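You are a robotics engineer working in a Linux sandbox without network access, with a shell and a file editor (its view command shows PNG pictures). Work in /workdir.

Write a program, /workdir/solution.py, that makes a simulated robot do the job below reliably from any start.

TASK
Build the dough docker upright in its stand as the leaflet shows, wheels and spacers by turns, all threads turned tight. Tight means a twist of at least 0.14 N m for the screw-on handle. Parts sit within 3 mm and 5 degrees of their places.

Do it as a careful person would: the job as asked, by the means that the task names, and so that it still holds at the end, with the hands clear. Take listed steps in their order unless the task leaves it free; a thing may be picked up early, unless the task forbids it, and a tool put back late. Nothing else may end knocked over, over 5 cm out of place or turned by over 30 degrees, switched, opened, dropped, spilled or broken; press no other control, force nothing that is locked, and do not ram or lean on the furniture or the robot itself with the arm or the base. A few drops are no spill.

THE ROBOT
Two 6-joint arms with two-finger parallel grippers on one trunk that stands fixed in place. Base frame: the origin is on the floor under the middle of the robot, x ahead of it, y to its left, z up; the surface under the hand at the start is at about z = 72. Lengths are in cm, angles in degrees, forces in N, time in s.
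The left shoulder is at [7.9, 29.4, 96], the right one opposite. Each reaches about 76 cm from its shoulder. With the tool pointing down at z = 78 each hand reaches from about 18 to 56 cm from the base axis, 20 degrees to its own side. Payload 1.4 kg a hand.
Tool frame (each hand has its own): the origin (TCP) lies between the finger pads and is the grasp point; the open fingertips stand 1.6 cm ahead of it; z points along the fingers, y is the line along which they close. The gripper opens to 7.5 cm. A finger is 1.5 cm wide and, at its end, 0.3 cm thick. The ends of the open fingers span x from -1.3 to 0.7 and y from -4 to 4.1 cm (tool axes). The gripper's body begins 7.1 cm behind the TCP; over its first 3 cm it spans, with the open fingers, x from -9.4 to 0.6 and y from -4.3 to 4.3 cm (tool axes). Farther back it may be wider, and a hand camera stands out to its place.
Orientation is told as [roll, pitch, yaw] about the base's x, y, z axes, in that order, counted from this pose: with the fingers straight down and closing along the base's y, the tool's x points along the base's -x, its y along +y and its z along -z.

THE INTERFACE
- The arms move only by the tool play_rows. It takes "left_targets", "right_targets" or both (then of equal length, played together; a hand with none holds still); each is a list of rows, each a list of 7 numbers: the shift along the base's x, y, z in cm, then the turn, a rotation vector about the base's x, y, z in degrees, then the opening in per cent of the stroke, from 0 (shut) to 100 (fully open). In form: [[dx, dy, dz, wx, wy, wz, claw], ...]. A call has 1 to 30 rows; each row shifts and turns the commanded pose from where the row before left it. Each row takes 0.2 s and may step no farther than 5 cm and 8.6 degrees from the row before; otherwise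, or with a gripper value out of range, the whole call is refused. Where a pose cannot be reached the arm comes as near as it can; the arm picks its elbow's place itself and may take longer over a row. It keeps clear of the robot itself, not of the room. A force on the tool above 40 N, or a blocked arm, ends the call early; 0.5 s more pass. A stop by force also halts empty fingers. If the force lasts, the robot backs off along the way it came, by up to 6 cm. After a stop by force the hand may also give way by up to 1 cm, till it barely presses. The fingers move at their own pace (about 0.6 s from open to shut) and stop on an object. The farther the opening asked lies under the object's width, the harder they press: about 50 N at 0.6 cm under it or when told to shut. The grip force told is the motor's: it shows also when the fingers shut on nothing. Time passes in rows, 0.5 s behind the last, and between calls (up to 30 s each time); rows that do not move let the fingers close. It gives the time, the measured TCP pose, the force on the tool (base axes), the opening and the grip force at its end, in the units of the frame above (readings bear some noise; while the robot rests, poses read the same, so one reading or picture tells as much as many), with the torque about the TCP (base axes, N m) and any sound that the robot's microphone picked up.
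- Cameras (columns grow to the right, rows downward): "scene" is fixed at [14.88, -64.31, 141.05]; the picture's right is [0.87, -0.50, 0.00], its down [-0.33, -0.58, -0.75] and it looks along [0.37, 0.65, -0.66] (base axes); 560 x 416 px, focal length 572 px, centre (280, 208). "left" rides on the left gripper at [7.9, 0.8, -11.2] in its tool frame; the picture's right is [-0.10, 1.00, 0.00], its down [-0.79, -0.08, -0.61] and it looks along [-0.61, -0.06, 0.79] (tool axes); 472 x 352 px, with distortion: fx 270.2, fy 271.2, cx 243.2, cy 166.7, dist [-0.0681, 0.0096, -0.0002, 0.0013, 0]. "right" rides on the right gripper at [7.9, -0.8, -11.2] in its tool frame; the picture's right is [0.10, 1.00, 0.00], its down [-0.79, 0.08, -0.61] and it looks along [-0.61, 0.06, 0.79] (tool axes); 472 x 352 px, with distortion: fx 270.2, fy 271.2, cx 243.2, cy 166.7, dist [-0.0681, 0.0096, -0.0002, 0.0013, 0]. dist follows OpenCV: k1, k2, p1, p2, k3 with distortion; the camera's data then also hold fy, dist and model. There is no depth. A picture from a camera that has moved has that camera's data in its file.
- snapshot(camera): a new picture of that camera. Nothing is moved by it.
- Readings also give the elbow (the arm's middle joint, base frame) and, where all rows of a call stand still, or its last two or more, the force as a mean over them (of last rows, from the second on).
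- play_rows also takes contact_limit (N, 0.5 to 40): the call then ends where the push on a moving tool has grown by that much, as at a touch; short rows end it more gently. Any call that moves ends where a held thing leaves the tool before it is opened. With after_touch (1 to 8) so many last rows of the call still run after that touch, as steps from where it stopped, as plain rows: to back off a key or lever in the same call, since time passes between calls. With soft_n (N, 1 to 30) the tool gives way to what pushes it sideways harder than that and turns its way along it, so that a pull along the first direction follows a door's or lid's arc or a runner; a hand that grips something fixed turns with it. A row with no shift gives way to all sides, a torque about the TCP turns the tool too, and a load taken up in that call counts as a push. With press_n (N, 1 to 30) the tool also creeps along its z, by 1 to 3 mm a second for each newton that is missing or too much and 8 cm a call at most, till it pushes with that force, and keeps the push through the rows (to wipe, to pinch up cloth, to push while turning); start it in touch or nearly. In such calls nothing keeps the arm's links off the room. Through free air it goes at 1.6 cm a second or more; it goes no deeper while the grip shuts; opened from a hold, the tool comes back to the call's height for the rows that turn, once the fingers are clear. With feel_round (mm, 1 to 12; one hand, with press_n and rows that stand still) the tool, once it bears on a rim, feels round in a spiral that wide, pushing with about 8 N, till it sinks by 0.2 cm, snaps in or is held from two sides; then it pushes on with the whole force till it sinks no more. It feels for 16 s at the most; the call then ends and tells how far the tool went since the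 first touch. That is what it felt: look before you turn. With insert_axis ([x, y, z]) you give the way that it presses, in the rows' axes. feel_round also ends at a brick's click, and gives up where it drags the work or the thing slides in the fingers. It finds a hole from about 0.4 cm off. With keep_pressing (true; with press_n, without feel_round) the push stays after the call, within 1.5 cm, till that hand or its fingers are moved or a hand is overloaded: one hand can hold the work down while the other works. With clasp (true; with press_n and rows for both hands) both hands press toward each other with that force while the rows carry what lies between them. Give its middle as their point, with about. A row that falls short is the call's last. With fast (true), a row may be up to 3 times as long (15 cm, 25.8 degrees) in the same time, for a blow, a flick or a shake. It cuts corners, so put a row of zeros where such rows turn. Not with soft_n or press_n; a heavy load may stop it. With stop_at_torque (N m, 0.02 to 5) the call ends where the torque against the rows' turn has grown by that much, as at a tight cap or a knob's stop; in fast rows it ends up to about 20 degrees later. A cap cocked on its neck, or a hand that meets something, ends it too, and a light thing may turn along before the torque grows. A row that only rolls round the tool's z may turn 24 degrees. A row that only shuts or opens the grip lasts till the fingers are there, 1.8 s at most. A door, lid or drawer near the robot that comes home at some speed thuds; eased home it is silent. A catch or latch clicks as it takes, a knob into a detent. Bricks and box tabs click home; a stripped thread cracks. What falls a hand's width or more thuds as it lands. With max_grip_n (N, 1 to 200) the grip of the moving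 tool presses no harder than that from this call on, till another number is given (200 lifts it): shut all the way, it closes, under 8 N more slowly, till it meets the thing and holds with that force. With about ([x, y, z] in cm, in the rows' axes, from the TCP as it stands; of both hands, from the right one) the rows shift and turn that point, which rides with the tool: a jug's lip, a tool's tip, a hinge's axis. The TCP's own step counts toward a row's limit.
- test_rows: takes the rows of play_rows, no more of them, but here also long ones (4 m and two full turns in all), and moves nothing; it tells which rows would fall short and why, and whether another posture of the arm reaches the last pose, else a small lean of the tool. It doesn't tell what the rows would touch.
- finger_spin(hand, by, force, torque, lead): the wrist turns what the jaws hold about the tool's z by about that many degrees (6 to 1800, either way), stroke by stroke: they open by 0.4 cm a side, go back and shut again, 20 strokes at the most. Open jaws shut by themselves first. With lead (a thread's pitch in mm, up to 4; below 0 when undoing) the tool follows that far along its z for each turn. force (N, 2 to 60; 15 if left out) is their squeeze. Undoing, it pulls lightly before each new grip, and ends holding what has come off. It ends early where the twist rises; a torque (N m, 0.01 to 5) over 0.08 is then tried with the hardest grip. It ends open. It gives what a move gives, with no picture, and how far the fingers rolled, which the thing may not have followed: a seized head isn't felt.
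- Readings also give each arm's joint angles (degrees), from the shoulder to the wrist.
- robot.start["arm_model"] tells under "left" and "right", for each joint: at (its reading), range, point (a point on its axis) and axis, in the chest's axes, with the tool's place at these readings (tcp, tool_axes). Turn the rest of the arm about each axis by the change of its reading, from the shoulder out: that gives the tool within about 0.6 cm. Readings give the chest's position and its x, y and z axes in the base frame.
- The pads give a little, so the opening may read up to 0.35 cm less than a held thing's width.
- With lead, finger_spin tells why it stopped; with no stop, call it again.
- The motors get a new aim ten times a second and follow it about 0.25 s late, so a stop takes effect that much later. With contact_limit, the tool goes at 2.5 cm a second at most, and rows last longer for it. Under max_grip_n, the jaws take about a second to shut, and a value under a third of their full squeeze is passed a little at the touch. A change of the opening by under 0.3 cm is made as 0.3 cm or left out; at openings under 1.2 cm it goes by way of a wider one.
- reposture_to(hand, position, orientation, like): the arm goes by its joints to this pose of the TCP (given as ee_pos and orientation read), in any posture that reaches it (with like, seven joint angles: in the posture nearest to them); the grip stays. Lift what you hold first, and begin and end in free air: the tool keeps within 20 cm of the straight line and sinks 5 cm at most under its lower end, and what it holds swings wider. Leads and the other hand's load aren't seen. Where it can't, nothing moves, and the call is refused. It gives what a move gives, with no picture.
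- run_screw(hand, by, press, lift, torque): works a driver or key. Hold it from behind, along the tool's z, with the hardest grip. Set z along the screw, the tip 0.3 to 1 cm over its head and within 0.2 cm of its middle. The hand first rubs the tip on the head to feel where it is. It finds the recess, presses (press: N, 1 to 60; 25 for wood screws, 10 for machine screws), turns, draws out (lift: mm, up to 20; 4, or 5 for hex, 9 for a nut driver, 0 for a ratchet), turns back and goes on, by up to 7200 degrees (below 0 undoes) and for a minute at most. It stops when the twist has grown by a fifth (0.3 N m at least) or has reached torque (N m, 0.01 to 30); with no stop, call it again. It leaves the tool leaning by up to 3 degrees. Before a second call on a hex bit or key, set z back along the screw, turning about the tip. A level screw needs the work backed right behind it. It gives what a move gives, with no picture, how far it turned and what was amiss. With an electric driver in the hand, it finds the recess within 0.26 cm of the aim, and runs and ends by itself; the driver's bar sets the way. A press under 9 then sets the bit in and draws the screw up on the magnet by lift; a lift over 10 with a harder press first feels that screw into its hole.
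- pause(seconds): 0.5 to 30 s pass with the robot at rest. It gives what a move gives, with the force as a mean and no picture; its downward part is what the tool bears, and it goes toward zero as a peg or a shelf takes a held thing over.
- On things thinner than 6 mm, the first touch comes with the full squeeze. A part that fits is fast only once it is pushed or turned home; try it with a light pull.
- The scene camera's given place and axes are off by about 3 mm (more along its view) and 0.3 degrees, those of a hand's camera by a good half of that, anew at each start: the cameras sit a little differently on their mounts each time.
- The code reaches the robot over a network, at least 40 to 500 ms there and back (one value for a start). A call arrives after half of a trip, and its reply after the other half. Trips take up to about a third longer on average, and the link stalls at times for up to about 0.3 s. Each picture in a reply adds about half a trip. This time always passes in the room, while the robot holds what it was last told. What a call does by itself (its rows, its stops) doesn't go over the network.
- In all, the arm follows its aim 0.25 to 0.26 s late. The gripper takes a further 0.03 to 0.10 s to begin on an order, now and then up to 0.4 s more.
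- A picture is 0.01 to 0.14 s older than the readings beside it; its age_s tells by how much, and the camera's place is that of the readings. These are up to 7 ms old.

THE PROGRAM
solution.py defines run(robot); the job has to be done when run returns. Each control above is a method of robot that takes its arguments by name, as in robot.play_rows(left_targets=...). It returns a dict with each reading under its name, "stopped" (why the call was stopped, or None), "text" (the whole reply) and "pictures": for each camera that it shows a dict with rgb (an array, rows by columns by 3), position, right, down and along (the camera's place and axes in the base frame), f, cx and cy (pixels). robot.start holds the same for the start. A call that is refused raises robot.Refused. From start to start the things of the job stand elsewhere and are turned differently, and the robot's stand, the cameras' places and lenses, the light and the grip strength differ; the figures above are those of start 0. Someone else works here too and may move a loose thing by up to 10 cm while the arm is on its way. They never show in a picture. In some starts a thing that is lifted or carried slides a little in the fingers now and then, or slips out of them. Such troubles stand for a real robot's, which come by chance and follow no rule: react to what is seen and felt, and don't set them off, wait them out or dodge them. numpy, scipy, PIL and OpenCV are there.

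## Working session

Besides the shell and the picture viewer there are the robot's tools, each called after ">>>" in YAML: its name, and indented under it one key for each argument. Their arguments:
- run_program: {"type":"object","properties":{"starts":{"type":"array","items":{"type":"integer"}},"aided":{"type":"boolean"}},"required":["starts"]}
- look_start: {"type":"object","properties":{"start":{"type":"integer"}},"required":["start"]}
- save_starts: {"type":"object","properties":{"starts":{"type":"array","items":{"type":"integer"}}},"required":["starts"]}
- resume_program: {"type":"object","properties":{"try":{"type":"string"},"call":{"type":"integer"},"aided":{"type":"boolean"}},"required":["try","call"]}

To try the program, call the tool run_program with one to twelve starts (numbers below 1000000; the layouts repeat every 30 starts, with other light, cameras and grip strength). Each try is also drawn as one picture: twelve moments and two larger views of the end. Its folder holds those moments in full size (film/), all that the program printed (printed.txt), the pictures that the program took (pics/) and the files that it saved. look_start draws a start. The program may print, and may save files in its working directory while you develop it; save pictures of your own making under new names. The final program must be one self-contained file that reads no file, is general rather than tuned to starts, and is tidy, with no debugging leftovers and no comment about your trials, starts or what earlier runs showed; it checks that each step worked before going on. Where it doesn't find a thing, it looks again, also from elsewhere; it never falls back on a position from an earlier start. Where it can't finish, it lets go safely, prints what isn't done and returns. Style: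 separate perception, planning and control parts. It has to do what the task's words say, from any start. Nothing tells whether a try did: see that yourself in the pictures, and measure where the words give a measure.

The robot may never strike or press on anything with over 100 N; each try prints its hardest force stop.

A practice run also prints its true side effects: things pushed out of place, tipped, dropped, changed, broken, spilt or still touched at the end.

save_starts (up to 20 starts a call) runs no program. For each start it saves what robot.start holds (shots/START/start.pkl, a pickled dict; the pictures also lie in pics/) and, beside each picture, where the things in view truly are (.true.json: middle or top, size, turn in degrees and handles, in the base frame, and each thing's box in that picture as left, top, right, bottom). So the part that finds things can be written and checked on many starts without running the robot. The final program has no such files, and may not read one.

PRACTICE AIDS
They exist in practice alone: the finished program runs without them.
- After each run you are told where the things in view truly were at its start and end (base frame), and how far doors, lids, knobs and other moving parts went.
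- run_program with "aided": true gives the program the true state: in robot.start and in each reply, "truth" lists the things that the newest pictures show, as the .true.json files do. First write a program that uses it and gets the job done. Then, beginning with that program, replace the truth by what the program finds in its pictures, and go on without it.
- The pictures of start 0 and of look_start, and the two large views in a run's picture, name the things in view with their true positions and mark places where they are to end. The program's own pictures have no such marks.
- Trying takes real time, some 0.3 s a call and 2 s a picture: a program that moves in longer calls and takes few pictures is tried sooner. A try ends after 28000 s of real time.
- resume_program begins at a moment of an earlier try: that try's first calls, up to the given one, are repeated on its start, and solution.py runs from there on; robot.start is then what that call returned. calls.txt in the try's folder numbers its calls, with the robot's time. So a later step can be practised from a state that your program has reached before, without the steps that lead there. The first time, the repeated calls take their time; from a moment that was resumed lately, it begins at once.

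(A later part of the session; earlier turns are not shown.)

```bash
cd /workdir && ls && wc -l src/*.py && cat src/a_geometry.py src/b_kinematics.py
```

```text
__pycache__
a.txt
an2.py
an4.py
b.txt
build.py
cal1.py
cal2.pkl
cal2.py
cal3.py
cams3.pkl
dbg.py
dev.py
devkit.py
dims.py
fc.py
fc2.py
ft.py
ft2.py
grip1.py
gt.py
kin.py
last.sh
lf.py
mk.sh
mont.py
old_a_geometry.py
old_b_edges.py
old_c_shapes.py
p1.py
p2.py
p3.py
p4.py
p5.py
p6.py
p7.py
p8.py
pcommon.py
pics
runs
shots
solution.py
src
st.py
start0
sv.py
tools.py
v
  209 src/a_geometry.py
   86 src/b_kinematics.py
  245 src/d_edges.py
  127 src/e_models.py
  128 src/f_belief.py
   76 src/g_eyes.py
  149 src/g_finder.py
  222 src/h_planning.py
  122 src/i_control.py
   30 src/j_mover.py
 1394 total
import collections
import functools
import itertools

import cv2
import numpy as np
from scipy import ndimage
from scipy.spatial import ConvexHull
from scipy.spatial.transform import Rotation

# ======================================================================================
# Geometry. Lengths are in cm, angles in degrees, poses are 4 x 4 matrices.
# ======================================================================================

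UP = np.array([0.0, 0.0, 1.0])
FINGERS_DOWN = np.diag([-1.0, 1.0, -1.0])


def unit(v):
    v = np.asarray(v, float)
    return v / (np.linalg.norm(v, axis=-1, keepdims=True) + 1e-12)


def rotation(vector):
    return cv2.Rodrigues(np.radians(np.asarray(vector, float)))[0]


def rotation_vector(matrix):
    return Rotation.from_matrix(matrix[:3, :3]).as_rotvec(degrees=True)


def pose(position=(0, 0, 0), axes=None):
    result = np.eye(4)
    result[:3, 3] = position
    if axes is not None:
        result[:3, :3] = axes
    return result


def turn(x=0.0, y=0.0, z=0.0):
    return pose(axes=rotation([x, y, z]))


def shift(x=0.0, y=0.0, z=0.0):
    return pose([x, y, z])


def nudge(six):
    """A shift (first three numbers) and a turn (last three) as one pose."""
    return pose(six[:3], rotation(six[3:6]))


def nudge_of(p):
    return np.append(p[:3, 3], rotation_vector(p))


def step_between(a, b):
    """The shift and turn, in base axes, from one pose to another."""
    return np.append(b[:3, 3] - a[:3, 3], rotation_vector(b[:3, :3] @ a[:3, :3].T))


def inverse(p):
    return pose(-p[:3, :3].T @ p[:3, 3], p[:3, :3].T)


def carry(p, points):
    return np.asarray(points, float) @ p[:3, :3].T + p[:3, 3]


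def skew(v):
    return np.array([[0, -v[2], v[1]], [v[2], 0, -v[0]], [-v[1], v[0], 0]])


def adjoint(p):
    """The matrix that restates a small nudge in p's own axes in the axes that p is given in."""
    axes = p[:3, :3]
    return np.block([[axes, np.radians(skew(p[:3, 3]) @ axes)], [np.zeros((3, 3)), axes]])


def square_up(matrix):
    u, _, v = np.linalg.svd(np.asarray(matrix, float))
    return u @ v


def angle_between(a, b):
    return np.degrees(np.arccos(np.clip(unit(a) @ unit(b), -1, 1)))


def swing(a, b):
    """The shortest rotation that takes direction a to direction b."""
    return rotation(unit(np.cross(a, b)) * angle_between(a, b))


def spins(axis, angles):
    """Rotations about one axis by an array of angles."""
    k, a = skew(axis), np.radians(angles)[..., None, None]
    return np.eye(3) + np.sin(a) * k + (1 - np.cos(a)) * (k @ k)


def angle_about(axis, a, b):
    """The turn about axis that takes the directions a toward the directions b."""
    return np.degrees(np.arctan2(np.cross(a, b) @ axis, (a * b).sum(-1) - (a @ axis) * (b @ axis)))


def heading(v):
    return np.degrees(np.arctan2(v[1], v[0]))


def wrap(angle, period=360.0):
    return (angle + period / 2) % period - period / 2


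class Solid:
    """A convex body, given by its corners. One without a material hides things, but shows no edges."""

    def __init__(self, corners, material='plain', creases=True):
        self.corners = np.asarray(corners, float)
        self.material, self.creases = material, creases
        self.hull = ConvexHull(self.corners)
        self.planes = np.unique(self.hull.equations.round(5), axis=0)
        self.middle = self.corners.mean(0)
        self.radius = np.linalg.norm(self.corners - self.middle, axis=1).max()

    def moved(self, p):
        return Solid(carry(p, self.corners), self.material, self.creases)

    def edges(self):
        """Each edge with the normals of its two faces."""
        hull = self.hull
        for i, neighbours in enumerate(hull.neighbors):
            for k, j in enumerate(neighbours):
                if i < j and hull.equations[i, :3] @ hull.equations[j, :3] < 0.99999:
                    a, b = self.corners[np.delete(hull.simplices[i], k)]
                    yield a, b, hull.equations[i, :3], hull.equations[j, :3]

    def hides(self, points, eye, margin=0.0):
        """Which points have this body, grown by margin, between them and the eye."""
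        start = points @ self.planes[:, :3].T + self.planes[:, 3] - margin
        rate = (self.planes[:, :3] @ eye + self.planes[:, 3] - margin) - start
        rate = np.where(np.abs(rate) < 1e-9, 1e-9, rate)
        crossing = -start / rate
        enter = np.where(rate < 0, crossing, 0).max(axis=1)
        leave = np.where(rate > 0, crossing, 1).min(axis=1)
        return enter < leave

    def skin(self, spacing):
        """Points spread over the surface, about spacing apart."""
        points = []
        for triangle in self.corners[self.hull.simplices]:
            n = int(np.ceil(2 * np.ptp(triangle, axis=0).max() / spacing))
            points += [np.array([i, j, n - i - j]) @ triangle / n for i in range(n + 1) for j in range(n + 1 - i)]
        points = np.vstack([self.corners, points])
        first = np.unique(np.round(points / spacing), axis=0, return_index=True)[1]
        return points[np.union1d(first, np.arange(len(self.corners)))]


class Block:
    """An obstacle: a box of given half sizes, grown by a radius round its z (a cylinder if they are 0)."""

    def __init__(self, place, half, radius=0.0):
        self.place, self.half, self.radius = place, np.asarray(half, float), radius

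    def moved(self, p):
        return Block(p @ self.place, self.half, self.radius)

    def distance(self, points):
        """The distance of points from the block; below 0 inside."""
        x, y, z = np.moveaxis(np.abs((points - self.place[:3, 3]) @ self.place[:3, :3]) - self.half, -1, 0)
        side = np.hypot(np.maximum(x, 0), np.maximum(y, 0)) + np.minimum(np.maximum(x, y), 0) - self.radius
        return np.hypot(np.maximum(side, 0), np.maximum(z, 0)) + np.minimum(np.maximum(side, z), 0)


def box(length, width, bottom, top):
    return Block(shift(z=(bottom + top) / 2), [length / 2, width / 2, (top - bottom) / 2])


def drum(radius, bottom, top):
    return Block(shift(z=(bottom + top) / 2), [0, 0, (top - bottom) / 2], radius)


def rod(a, b, radius):
    return Block(pose((a + b) / 2, swing(UP, b - a)), [0, 0, (np.linalg.norm(b - a) + radius) / 2], radius)


def circle(radius, sides=32):
    a = np.arange(sides) * 2 * np.pi / sides
    return np.stack([np.cos(a), np.sin(a)], 1) * radius * 2 / (1 + np.cos(np.pi / sides))


def rectangle(length, width, corner=0.0):
    signs = np.array([[1, 1], [-1, 1], [-1, -1], [1, -1]])
    if not corner:
        return signs * [length / 2, width / 2]
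    a = np.radians(np.arange(4)[:, None] * 90 + np.arange(5) * 22.5)
    centres = signs * [length / 2 - corner, width / 2 - corner]
    return (centres[:, None] + corner * np.stack([np.cos(a), np.sin(a)], 2)).reshape(-1, 2)


def lift(outline, z):
    return np.column_stack([outline, np.full(len(outline), z)])


def stack(layers, material='plain', creases=True):
    """The convex body spanned by outlines at given heights."""
    return Solid(np.vstack([lift(outline, z) for outline, z in layers]), material, creases)


def prism(outline, bottom, top, material='plain', creases=True):
    return stack([(outline, bottom), (outline, top)], material, creases)


# ======================================================================================
# The robot's build: joints and gripper.
# ======================================================================================

HANDS = ('left', 'right')
JOINTS = [0, 1, 3, 4, 5, 6]
STROKE = 7.5


def other(hand):
    return HANDS[hand == 'left']


class Kinematics:
    """One arm: a turn about the vertical, three parallel pitch joints, a wrist yaw and a roll."""

    def __init__(self, model, chest):
        self.at, self.range = (np.array(model[key], float)[JOINTS] for key in ('at', 'range'))
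        self.points = np.array(model['point'], float)[JOINTS] + chest
        self.axes = unit(np.array(model['axis'], float)[JOINTS])
        self.tool = pose(np.add(model['tcp'], chest), square_up(np.transpose(model['tool_axes'])))
        self.wrist = self.points[4] + self.axes[4] * (self.axes[4] @ (self.points[5] - self.points[4]))

    def links(self, joints):
        """How each of the six links is moved from the model's posture, for arrays of joint angles."""
        turns = np.asarray(joints, float) - self.at
        moves, total = [], np.eye(4)
        for k in range(6):
            step = np.zeros(turns.shape[:-1] + (4, 4))
            step[..., :3, :3] = spins(self.axes[k], turns[..., k])
            step[..., :3, 3] = self.points[k] - step[..., :3, :3] @ self.points[k]
            step[..., 3, 3] = 1
            total = total @ step
            moves.append(total)
        return moves

    def forward(self, joints):
        return self.links(joints)[5] @ self.tool

    def screws(self, joints):
        """The nudge of the tool, in base axes about the base's origin, for one degree of each joint."""
        links = self.links(joints)
        axes = np.array([link[:3, :3] @ axis for link, axis in zip(links, self.axes)])
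        points = np.array([carry(link, point) for link, point in zip(links, self.points)])
        return np.vstack([np.radians(np.cross(points, axes)).T, axes.T])

    def skeleton(self, joints):
        """The places of shoulder, elbow, wrist pitch joint, wrist centre and wrist yaw motor."""
        links = self.links(joints)
        marks = zip((1, 2, 3, 3, 3), (*self.points[1:4], self.wrist, self.points[4]))
        return np.stack([links[k][..., :3, :3] @ point + links[k][..., :3, 3] for k, point in marks], axis=-2)

    def solve(self, tools):
        """The joint angles for tool poses; NaN where the arm is too short or too long."""
        moves = np.asarray(tools) @ inverse(self.tool)
        upright, pitch, _, _, yaw, roll = self.axes
        base, shoulder, elbow, hinge = self.points[:4]

        def turned(rotations, vectors):
            return (rotations @ vectors[..., None])[..., 0]

        wrist = moves[..., :3, :3] @ self.wrist + moves[..., :3, 3] - base
        outward = np.cross(pitch, UP)
        first = wrap(angle_about(upright, outward, wrist) + self.at[0]) - self.at[0]
        undo = spins(upright, -first)
        rest = undo @ moves[..., :3, :3]
        pointing = rest @ roll
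        sense = np.sign(np.cross(yaw, pitch) @ roll)
        fifth = sense * (np.degrees(np.arccos(np.clip(pointing @ pitch, -1, 1))) - angle_between(roll, pitch))
        total = angle_about(pitch, spins(yaw, fifth) @ roll, pointing)
        rolled = np.swapaxes(spins(pitch, total) @ spins(yaw, fifth), -1, -2) @ rest
        sixth = angle_about(roll, yaw, rolled @ yaw)
        target = turned(undo, wrist) + base - spins(pitch, total) @ (self.wrist - hinge) - shoulder
        upper, fore = elbow - shoulder, hinge - elbow
        cosine = ((target ** 2).sum(-1) - upper @ upper - fore @ fore) / (2 * np.sqrt(upper @ upper * (fore @ fore)))
        bend = np.degrees(np.arccos(np.where(np.abs(cosine) <= 1, cosine, np.nan)))
        third = bend - angle_about(pitch, upper, fore)
        second = angle_about(pitch, upper + spins(pitch, third) @ fore, target)
        return wrap(self.at + np.stack([first, second, third, total - second - third, fifth, sixth], axis=-1))

    def slack(self, joints):
        """How many degrees lie between each posture and the nearest joint limit; -99 if there is none."""
        room = np.minimum(joints - self.range[:, 0], self.range[:, 1] - joints) - [0, 0, 12, 0, 8, 0]
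        return np.nan_to_num(room.min(-1), nan=-99.0)
```

```bash
cd /workdir && cat src/d_edges.py src/e_models.py
```

```text
# ======================================================================================
# Perception, part 1: fitting known shapes to the edges in pictures.
# ======================================================================================

# The direction in RGB in which each material differs from what usually lies behind it.
TINTS = {'plain': (0, 0, 0), 'red': (1, -0.5, -0.5), 'blue': (-0.7, -0.1, 0.8),
         'wood': (0.8, 0.1, -0.7), 'yellow': (0, 1, -1), 'white': (1, 1, 1), 'dark': (-1, -1, -1), 'slate': (-1, -0.1, 0.5)}


class Shape:
    """Convex solids, and the rims of holes in their faces, as sampled edge points."""

    def __init__(self, solids, holes=(), spacing=0.15, above=-np.inf):
        self.solids = list(solids)
        lines = []
        for index, solid in enumerate(self.solids):
            for a, b, first, second in solid.edges() if solid.material else ():
                crease = solid.creases and first @ second < 0.6
                lines.append((a, b, first, second, crease, index, solid.material))
        for outline, face in holes:
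            rim = carry(face, lift(outline, 0))
            for a, b in zip(rim, np.roll(rim, -1, axis=0)):
                lines.append((a, b, face[:3, 2], face[:3, 2], True, -1, 'plain'))
        samples = []
        for a, b, first, second, crease, index, material in lines:
            length = np.linalg.norm(b - a)
            count = max(1, round(length / spacing))
            rest = [*unit(b - a), *first, *second, *unit(TINTS[material]), crease, index, length / count]
            samples += [[*(a + (b - a) * (k + 0.5) / count), *rest] for k in range(count)]
        samples = np.array([sample for sample in samples if sample[2] > above])
        self.points, self.tangents, self.first, self.second, self.tints = np.split(samples[:, :15], 5, axis=1)
        self.crease, self.owner, self.length = samples[:, 15] > 0, samples[:, 16], samples[:, 17]

    def visible(self, eye):
        """The indices of the edge points seen from eye, and which of them are on the outline."""
        sight = eye - self.points
        a, b = (self.first * sight).sum(1), (self.second * sight).sum(1)
        outline = (a > 0) != (b > 0)
        steep = np.minimum(a, b) > 0.06 * np.linalg.norm(sight, axis=1)
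        index = np.flatnonzero(outline | (steep & self.crease))
        starts = self.points[index] + 0.03 * unit(sight[index])
        seen = np.ones(len(index), bool)
        for k, solid in enumerate(self.solids):
            seen &= (self.owner[index] == k) | ~solid.hides(starts, eye, -0.005)
        return index[seen], outline[index[seen]]


class Picture:
    """One camera picture. Points are given in the camera's axes: right, down, along."""

    PAD = 80

    def __init__(self, data):
        self.rgb = np.asarray(data['rgb'], np.float32)
        self.size = np.array(self.rgb.shape[1::-1])
        self.focal = np.array([data['f'], data.get('fy', data['f'])], float)
        self.centre = np.array([data['cx'], data['cy']], float) - 0.5
        self.distortion = np.array(data.get('dist', np.zeros(5)), float)
        self.pose = pose(data['position'], square_up(np.transpose([data['right'], data['down'], data['along']])))
        smooth = cv2.GaussianBlur(self.rgb, (0, 0), 0.6)
        self.slopes = [cv2.Scharr(smooth, cv2.CV_32F, *d) / 32 for d in ((1, 0), (0, 1))]
        self.level = cv2.GaussianBlur(self.rgb.mean(2), (0, 0), 3) + 40
        self.fields = {}

    def project(self, points):
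        x, y = np.moveaxis(points[..., :2] / np.maximum(points[..., 2:], 0.5), -1, 0)
        k1, k2, p1, p2, k3 = self.distortion
        r2 = np.minimum(x * x + y * y, 2.0)
        gain = 1 + r2 * (k1 + r2 * (k2 + r2 * k3))
        bent = [x * gain + 2 * p1 * x * y + p2 * (r2 + 2 * x * x), y * gain + p1 * (r2 + 2 * y * y) + 2 * p2 * x * y]
        return np.stack(bent, axis=-1) * self.focal + self.centre

    def flow(self, place, points):
        """How the pixels of a shape's points move for each of the six ways to nudge the shape."""
        moved = np.array([carry(place @ nudge(1e-3 * way), points) for way in np.eye(6)])
        return np.moveaxis(self.project(moved) - self.project(carry(place, points)), 0, -1) / 1e-3

    def ray(self, pixel):
        ray = np.append((pixel - self.centre) / self.focal, 1.0)
        for _ in range(6):
            ray[:2] += (pixel - self.project(ray)) / self.focal
        return unit(ray)

    def shows(self, points, blockers=(), border=2.0):
        """Which points are in the picture and not behind a blocker (solids, their place, a margin)."""
        pixels = self.project(points)
        seen = (points[:, 2] > 2) & np.all((pixels > border) & (pixels < self.size - 1 - border), axis=1)
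        for solids, place, margin in blockers:
            back = inverse(place)
            local, eye = carry(back, points), back[:3, 3]
            rays = unit(local - eye)
            for solid in solids:
                toward = solid.middle - eye
                near = seen & (toward @ toward - (rays @ toward) ** 2 < (solid.radius + 2 * margin) ** 2)
                if near.any():
                    seen[near] = ~solid.hides(local[near], eye, margin)
        return seen

    @staticmethod
    def read(image, pixels):
        grid = np.asarray(pixels, np.float32)
        return cv2.remap(image, grid[..., 0], grid[..., 1], cv2.INTER_CUBIC, borderMode=cv2.BORDER_REPLICATE)

    def field(self, sector, tint):
        """The edge quality everywhere for one of 16 normals, a little widened, less its local mean."""
        key = (sector if any(tint) else sector % 8, tint)
        if key not in self.fields:
            normal = np.float32([np.cos(sector * np.pi / 8), np.sin(sector * np.pi / 8)])
            quality = cv2.GaussianBlur(edge_quality(*self.slopes, self.level, normal, np.float32(tint))[0], (0, 0), 0.8)
            self.fields[key] = np.pad(quality - 0.5 * cv2.blur(quality, (15, 15)), self.PAD)
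        return self.fields[key]


def edge_quality(right, down, level, normals, tints):
    """How much colour slopes look like an edge with this outward normal, and their size across it."""
    across = right * normals[..., :1] + down * normals[..., 1:]
    ones = np.ones(3, np.float32)
    power = (across * across) @ ones
    size = np.sqrt(power) + 1e-6
    aligned = power / ((right * right + down * down) @ ones + 1e-6)
    contrast = power / (power + (0.04 * level) ** 2)
    polarity = 1 - 0.7 * np.clip(4 * ((across * tints) @ ones) / size, 0, 1)
    return contrast * aligned ** 2 * polarity, size


class Outline:
    """The edges of a shape as they appear in a picture from a given place (shape to camera)."""

    def __init__(self, picture, shape, place, blockers=(), most=400):
        index, outer = shape.visible(inverse(place)[:3, 3])
        seen = picture.shows(carry(place, shape.points[index]), blockers)
        self.share = shape.length[index[seen]].sum() / (shape.length[index].sum() + 1e-9)
        step = max(1, int(np.ceil(seen.sum() / most)))
        index, outer = index[seen][::step], outer[seen][::step]
        self.picture, self.points, self.owner = picture, shape.points[index], shape.owner[index]
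        self.pixels = picture.project(carry(place, self.points))
        along = picture.project(carry(place, self.points + 0.01 * shape.tangents[index])) - self.pixels
        outward = shape.first[index] + shape.second[index]
        outward = picture.project(carry(place, self.points + 0.01 * outward)) - self.pixels
        normals = unit(along[:, ::-1] * [1, -1])
        self.normals = normals * np.where((normals * outward).sum(1, keepdims=True) < 0, -1, 1)
        self.tints = shape.tints[index] * outer[:, None]
        self.weights = np.minimum(np.linalg.norm(along, axis=1) * 100 * shape.length[index] * step, 3.0)
        self.length = float(self.weights.sum())

    def find_edges(self, reach):
        """Along each normal: the offsets of the edges in the picture, and their quality."""
        offsets = np.arange(-np.ceil(reach) - 0.5, np.ceil(reach) + 0.75, 0.5)
        pixels = self.pixels[:, None] + offsets[:, None] * self.normals[:, None]
        right, down, level = (Picture.read(image, pixels) for image in (*self.picture.slopes, self.picture.level))
        quality, size = edge_quality(right, down, level, self.normals[:, None], self.tints[:, None])
        before, here, after = size[:, :-2], size[:, 1:-1], size[:, 2:]
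        peak = (here >= before) & (here > after)
        fine = 0.25 * (after - before) / np.maximum(2 * here - before - after, 1e-6)
        strongest = ndimage.maximum_filter1d(here, 13, axis=1)
        return offsets[1:-1] + np.clip(fine, -0.25, 0.25), quality[:, 1:-1] * peak * np.sqrt(here / strongest)

    def support(self):
        """The share of the outline that lies on edges of the picture."""
        if not self.length:
            return 0.0
        offsets, quality = self.find_edges(3)
        met = (np.minimum(1.6 * quality, 1) * np.exp(-0.5 * (offsets / 0.9) ** 2)).max(axis=1)
        return float(met @ self.weights / self.length)

    def slide(self, reach):
        """The mean edge quality under the outline for each shift of up to reach pixels."""
        total = np.zeros((2 * reach + 1,) * 2, np.float32)
        corners = np.round(self.pixels).astype(int) + Picture.PAD - reach
        sectors = np.round(np.arctan2(self.normals[:, 1], self.normals[:, 0]) * 8 / np.pi).astype(int) % 16
        for (x, y), sector, tint, weight in zip(corners, sectors, self.tints, self.weights):
            total += weight * self.picture.field(sector, tuple(tint))[y:y + len(total), x:x + len(total)]
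        return total / (self.length + 1e-9)


class Match:
    """A shape laid on its edges in a picture, from an expected place and that place's covariance.

    nudge: how the shape lies off the expected place. covariance: what doubt is left about that.
    support: the share of its outline that the picture bears out. surprise: how unlikely the nudge was.
    """

    SHORTEST = 25

    def __init__(self, picture, shape, place, covariance, blockers=()):
        self.picture, self.shape, self.place, self.blockers = picture, shape, place, blockers
        self.prior, self.stiffness = covariance, np.linalg.inv(covariance)
        self.nudge, self.covariance, self.support, self.surprise = np.zeros(6), covariance, 0.0, 0.0
        self.outline = self.outline_at(self.nudge)
        best = -1.0
        for start in self.starts() if self.outline.length >= self.SHORTEST else ():
            six, left, outline = self.refine(start)
            support, surprise = outline.support(), six @ self.stiffness @ six
            if outline.length >= self.SHORTEST and support - 0.004 * surprise > best:
                best = support - 0.004 * surprise
                self.nudge, self.covariance, self.outline = six, left, outline
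                self.support, self.surprise = support, surprise

    def outline_at(self, six, most=400):
        return Outline(self.picture, self.shape, self.place @ nudge(six), self.blockers, most)

    def starts(self):
        """The likeliest nudges from a coarse search over shifts and the two main changes of outline."""
        flow = self.picture.flow(self.place, self.outline.points)
        slope = flow.mean(0)
        scatter = slope @ self.prior @ slope.T
        gain = self.prior @ slope.T @ np.linalg.inv(scatter)
        reach = min(Picture.PAD, int(3.5 * np.sqrt(np.linalg.eigvalsh(scatter)[-1])) + 1)
        root = (np.eye(6) - gain @ slope) @ np.linalg.cholesky(self.prior)
        across = np.einsum('ni,nij->nj', self.outline.normals, flow) @ root
        _, sizes, ways = np.linalg.svd(across / np.sqrt(len(across)), full_matrices=False)
        counts = np.minimum(sizes[:2] * 1.1, [4, 2]).astype(int)
        if reach <= 4 and not counts.any():
            return [np.zeros(6)]
        shifts = np.stack(np.meshgrid(*[np.arange(-reach, reach + 1)] * 2), axis=-1)
        unlikely = ((shifts @ np.linalg.inv(scatter + np.eye(2))) * shifts).sum(-1)
        found = []
        for steps in itertools.product(*(np.arange(-n, n + 1) * 2.5 / (n + 0.5) for n in counts)):
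            six = root @ (steps @ ways[:2])
            outline = self.outline_at(six, 120)
            scores = outline.slide(reach) * min(1.0, 1.5 * outline.share / self.outline.share)
            scores -= 0.004 * (unlikely + np.square(steps).sum())
            for at in map(tuple, np.argwhere(scores >= np.maximum(ndimage.maximum_filter(scores, 7), 0.7 * scores.max()))):
                found.append((scores[at], six + gain @ shifts[at]))
        found.sort(key=lambda entry: -entry[0])
        return [six for score, six in found[:3] if score >= 0.7 * found[0][0]]

    def refine(self, six):
        normal = self.stiffness
        for width in (2.5, 1.8, 1.2, 0.8, 0.6, 0.6):
            outline = self.outline_at(six)
            if outline.length < self.SHORTEST:
                break
            targets, quality = outline.find_edges(2.5 * width + 1)
            slope = np.einsum('ni,nij->nj', outline.normals, self.picture.flow(self.place @ nudge(six), outline.points))
            weights, step = outline.weights / (4 * width ** 2), np.zeros(6)
            for _ in range(6):
                share = quality * np.exp(-0.5 * ((targets - (slope @ step)[:, None]) / width) ** 2)
                share /= share.sum(1, keepdims=True) + 0.15
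                normal = (slope.T * (weights * share.sum(1))) @ slope + self.stiffness
                step = np.linalg.solve(normal, slope.T @ (weights * (share * targets).sum(1)) - self.stiffness @ six)
            six = nudge_of(nudge(six) @ nudge(step))
        return six, np.linalg.inv(normal), self.outline_at(six)


# ======================================================================================
# Perception, part 2: what the things and the grippers look like.
# ======================================================================================

TABLE = 72.0
BOARD_HEIGHT = 1.0
SOCKET_TOP, SOCKET_FLOOR = 5.2, 1.2
SEAT, SHOULDER, TIP = 7.4, 20.5, 21.75
HANDLE_LENGTH = 7.4
MOUTH = shift(x=HANDLE_LENGTH / 2) @ turn(y=-90)
WHEEL_HEIGHT, SPACER_HEIGHT = 1.8, 1.0


class Model:
    """A kind of thing: its shape for the eyes, its blocks for the planner, and the width by which it is held.

    gaps: how far from its sides the open fingers may pass, the best first.
    """

    def __init__(self, kind, shape, blocks=(), height=0.0, width=0.0, gaps=(0.9, 0.5)):
        self.kind, self.shape, self.blocks = kind, shape, list(blocks)
        self.height, self.width, self.gaps = height, width, gaps
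        self.skin = shape.points[np.unique(np.round(shape.points / 0.8), axis=0, return_index=True)[1]]


def stand_model():
    solids = [prism(rectangle(16, 12), 0, SOCKET_FLOOR, 'blue'), prism(rectangle(4.3, 4.3), SOCKET_FLOOR, SOCKET_TOP)]
    shape = Shape(solids, [(rectangle(2.5, 2.5), shift(z=SOCKET_TOP))], spacing=0.25)
    return Model('stand', shape, [box(16, 12, 0, SOCKET_FLOOR), box(4.3, 4.3, 0, SOCKET_TOP)])


def board_model():
    shape = Shape([prism(rectangle(32, 27), 0, BOARD_HEIGHT, 'slate', creases=False)], spacing=0.4)
    return Model('board', shape, [box(32, 27, 0, BOARD_HEIGHT)])


def bore(half):
    return [(circle(0.54), turn(x=flip) @ shift(z=half)) for flip in (0, 180)]


def wheel_model():
    half = WHEEL_HEIGHT / 2
    spike = stack([(circle(0.27, 8), 1.47), (circle(0.16, 8), 2.73)], 'white', creases=False)
    spikes = [spike.moved(turn(z=18 * k) @ shift(z=-0.505 * (-1) ** k) @ turn(y=90)) for k in range(20)]
    shape = Shape([prism(circle(1.52), -half, half, 'white'), *spikes], bore(half), spacing=0.2)
    return Model('wheel', shape, [drum(2.75, -half, half)], WHEEL_HEIGHT, 5.4)


def spacer_model():
    half = SPACER_HEIGHT / 2
    shape = Shape([prism(circle(1.2), -half, half, 'red')], bore(half))
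    return Model('spacer', shape, [drum(1.2, -half, half)], SPACER_HEIGHT, 2.4)


def stack_top(count):
    return SEAT + sum(ring.height for ring in RINGS[:count])


def spindle_model(count):
    """The spindle with so many rings on it."""
    top = stack_top(count)
    solids = [prism(rectangle(2.4, 2.4, 0.3), 0, SEAT - 0.35, 'wood', creases=False), prism(circle(1.15), SEAT - 0.35, SEAT),
              prism(circle(0.4), SHOULDER - 0.1, TIP)]
    solids += [prism(circle(0.5), top, SHOULDER)] if top < SHOULDER - 0.3 else []
    for k, ring in enumerate(RINGS[:count]):
        radius, material = (1.2, 'red') if ring is SPACER else (1.52, None)
        solids.append(prism(circle(radius), stack_top(k), stack_top(k + 1), material))
    blocks = [box(2.4, 2.4, 0, SEAT), drum(0.8, SEAT, TIP)] + [drum(2.75, SEAT, top)] * (count > 0)
    return Model('spindle', Shape(solids), blocks, TIP, 1.0, [2.0])


def handle_model():
    """The handle as it lies, with x toward its mouth."""
    solids = [prism(rectangle(2.4, 2.4, 0.3), 1.45, HANDLE_LENGTH, 'wood', creases=False), prism(circle(1.12), 0, 1.45)]
    shape = Shape([solid.moved(MOUTH) for solid in solids], [(circle(0.43), MOUTH @ turn(x=180))])
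    return Model('handle', shape, [box(HANDLE_LENGTH, 2.4, -1.2, 1.2)], 2.4, 2.4)


def holder_model():
    return Model('holder', Shape([prism(rectangle(3.6, 3.6), 0, 2.5, 'dark')], spacing=0.3), [box(3.8, 3.8, 0, 2.6)])


STAND, BOARD, WHEEL, SPACER = stand_model(), board_model(), wheel_model(), spacer_model()
RINGS = [WHEEL, SPACER] * 4 + [WHEEL]
SPINDLE, HANDLE, HOLDER = spindle_model(0), handle_model(), holder_model()


def loft(*layers):
    """The convex body spanned by rectangles, each given as z, least and most x, least and most y."""
    return Solid([[x, y, z] for z, x0, x1, y0, y1 in layers for x in (x0, x1) for y in (y0, y1)], creases=False)


class Gripper:
    """The gripper of one hand at one opening, in tool axes. CORNER is the lowest point of tilted fingers."""

    FINGER = [loft((1.6, -0.57, 0.54, 0.03, 0.29), (0.4, -1.67, 0.54, 0.03, 0.5), (-1.0, -2.6, 0.54, 0.03, 0.76)),
              loft((-1.0, -2.6, 0.54, 0, 0.76), (-3.2, -4.3, 0.65, 0, 1.5), (-5.4, -4.3, 0.65, 0, 2.5)),
              loft((-3.2, -4.3, -4, 0, 1.5), (-5.2, -9.4, -4, 0, 2.4), (-7.2, -9.4, 0.65, 0, 2.5), (-5.4, -4, 0.65, 0, 2.5))]
    CORNER = np.array([0.54, 0.0, 1.6])

    def __init__(self, hand, opening):
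        y = 0.8 if hand == 'left' else -0.8
        sides = [pose([0, side * opening / 2, 0], np.diag([1, side, 1])) for side in (1, -1)]
        self.fingers = [solid.moved(side) for solid in self.FINGER for side in sides]
        self.body = [loft((-5.7, -9.4, 0.6, -4, 4), (-7.1, -9.4, 0.6, -4.6, 4.6), (-10.1, -9.4, 0.6, -4.6, 4.6)),
                     prism(circle(3.0, 12) + [-4.4, 0], -19, -10),
                     loft((-11.3, -2, 8, y - 0.7, y + 0.7), (-14, -2, 8, y - 0.7, y + 0.7)),
                     loft((-10.6, 7, 10.6, y - 1.3, y + 1.3), (-14.2, 7, 10.6, y - 1.3, y + 1.3))]
        self.finger_skin = np.vstack([solid.skin(0.7 if k < 2 else 1.8) for k, solid in enumerate(self.fingers)])
        self.body_skin = np.vstack([solid.skin(1.6) for solid in self.body])
        self.blocks = [box(5, opening + 2, -4, 1.6).moved(shift(x=-1.8)),
                       box(10, max(opening + 5, 9.2), -10.1, -4).moved(shift(x=-4.4)),
                       drum(3.2, -19, -10).moved(shift(x=-4.4)), box(12, 2.6, -14.2, -10.6).moved(shift(4.6, y))]


@functools.lru_cache(maxsize=None)
def gripper(hand, quarters):
    return Gripper(hand, quarters / 4)


def gripper_at(hand, opening):
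    return gripper(hand, round(4 * opening))


OPEN_FINGERTIPS = Shape(gripper_at('left', STROKE).fingers[:2], spacing=0.12, above=-0.9)
```

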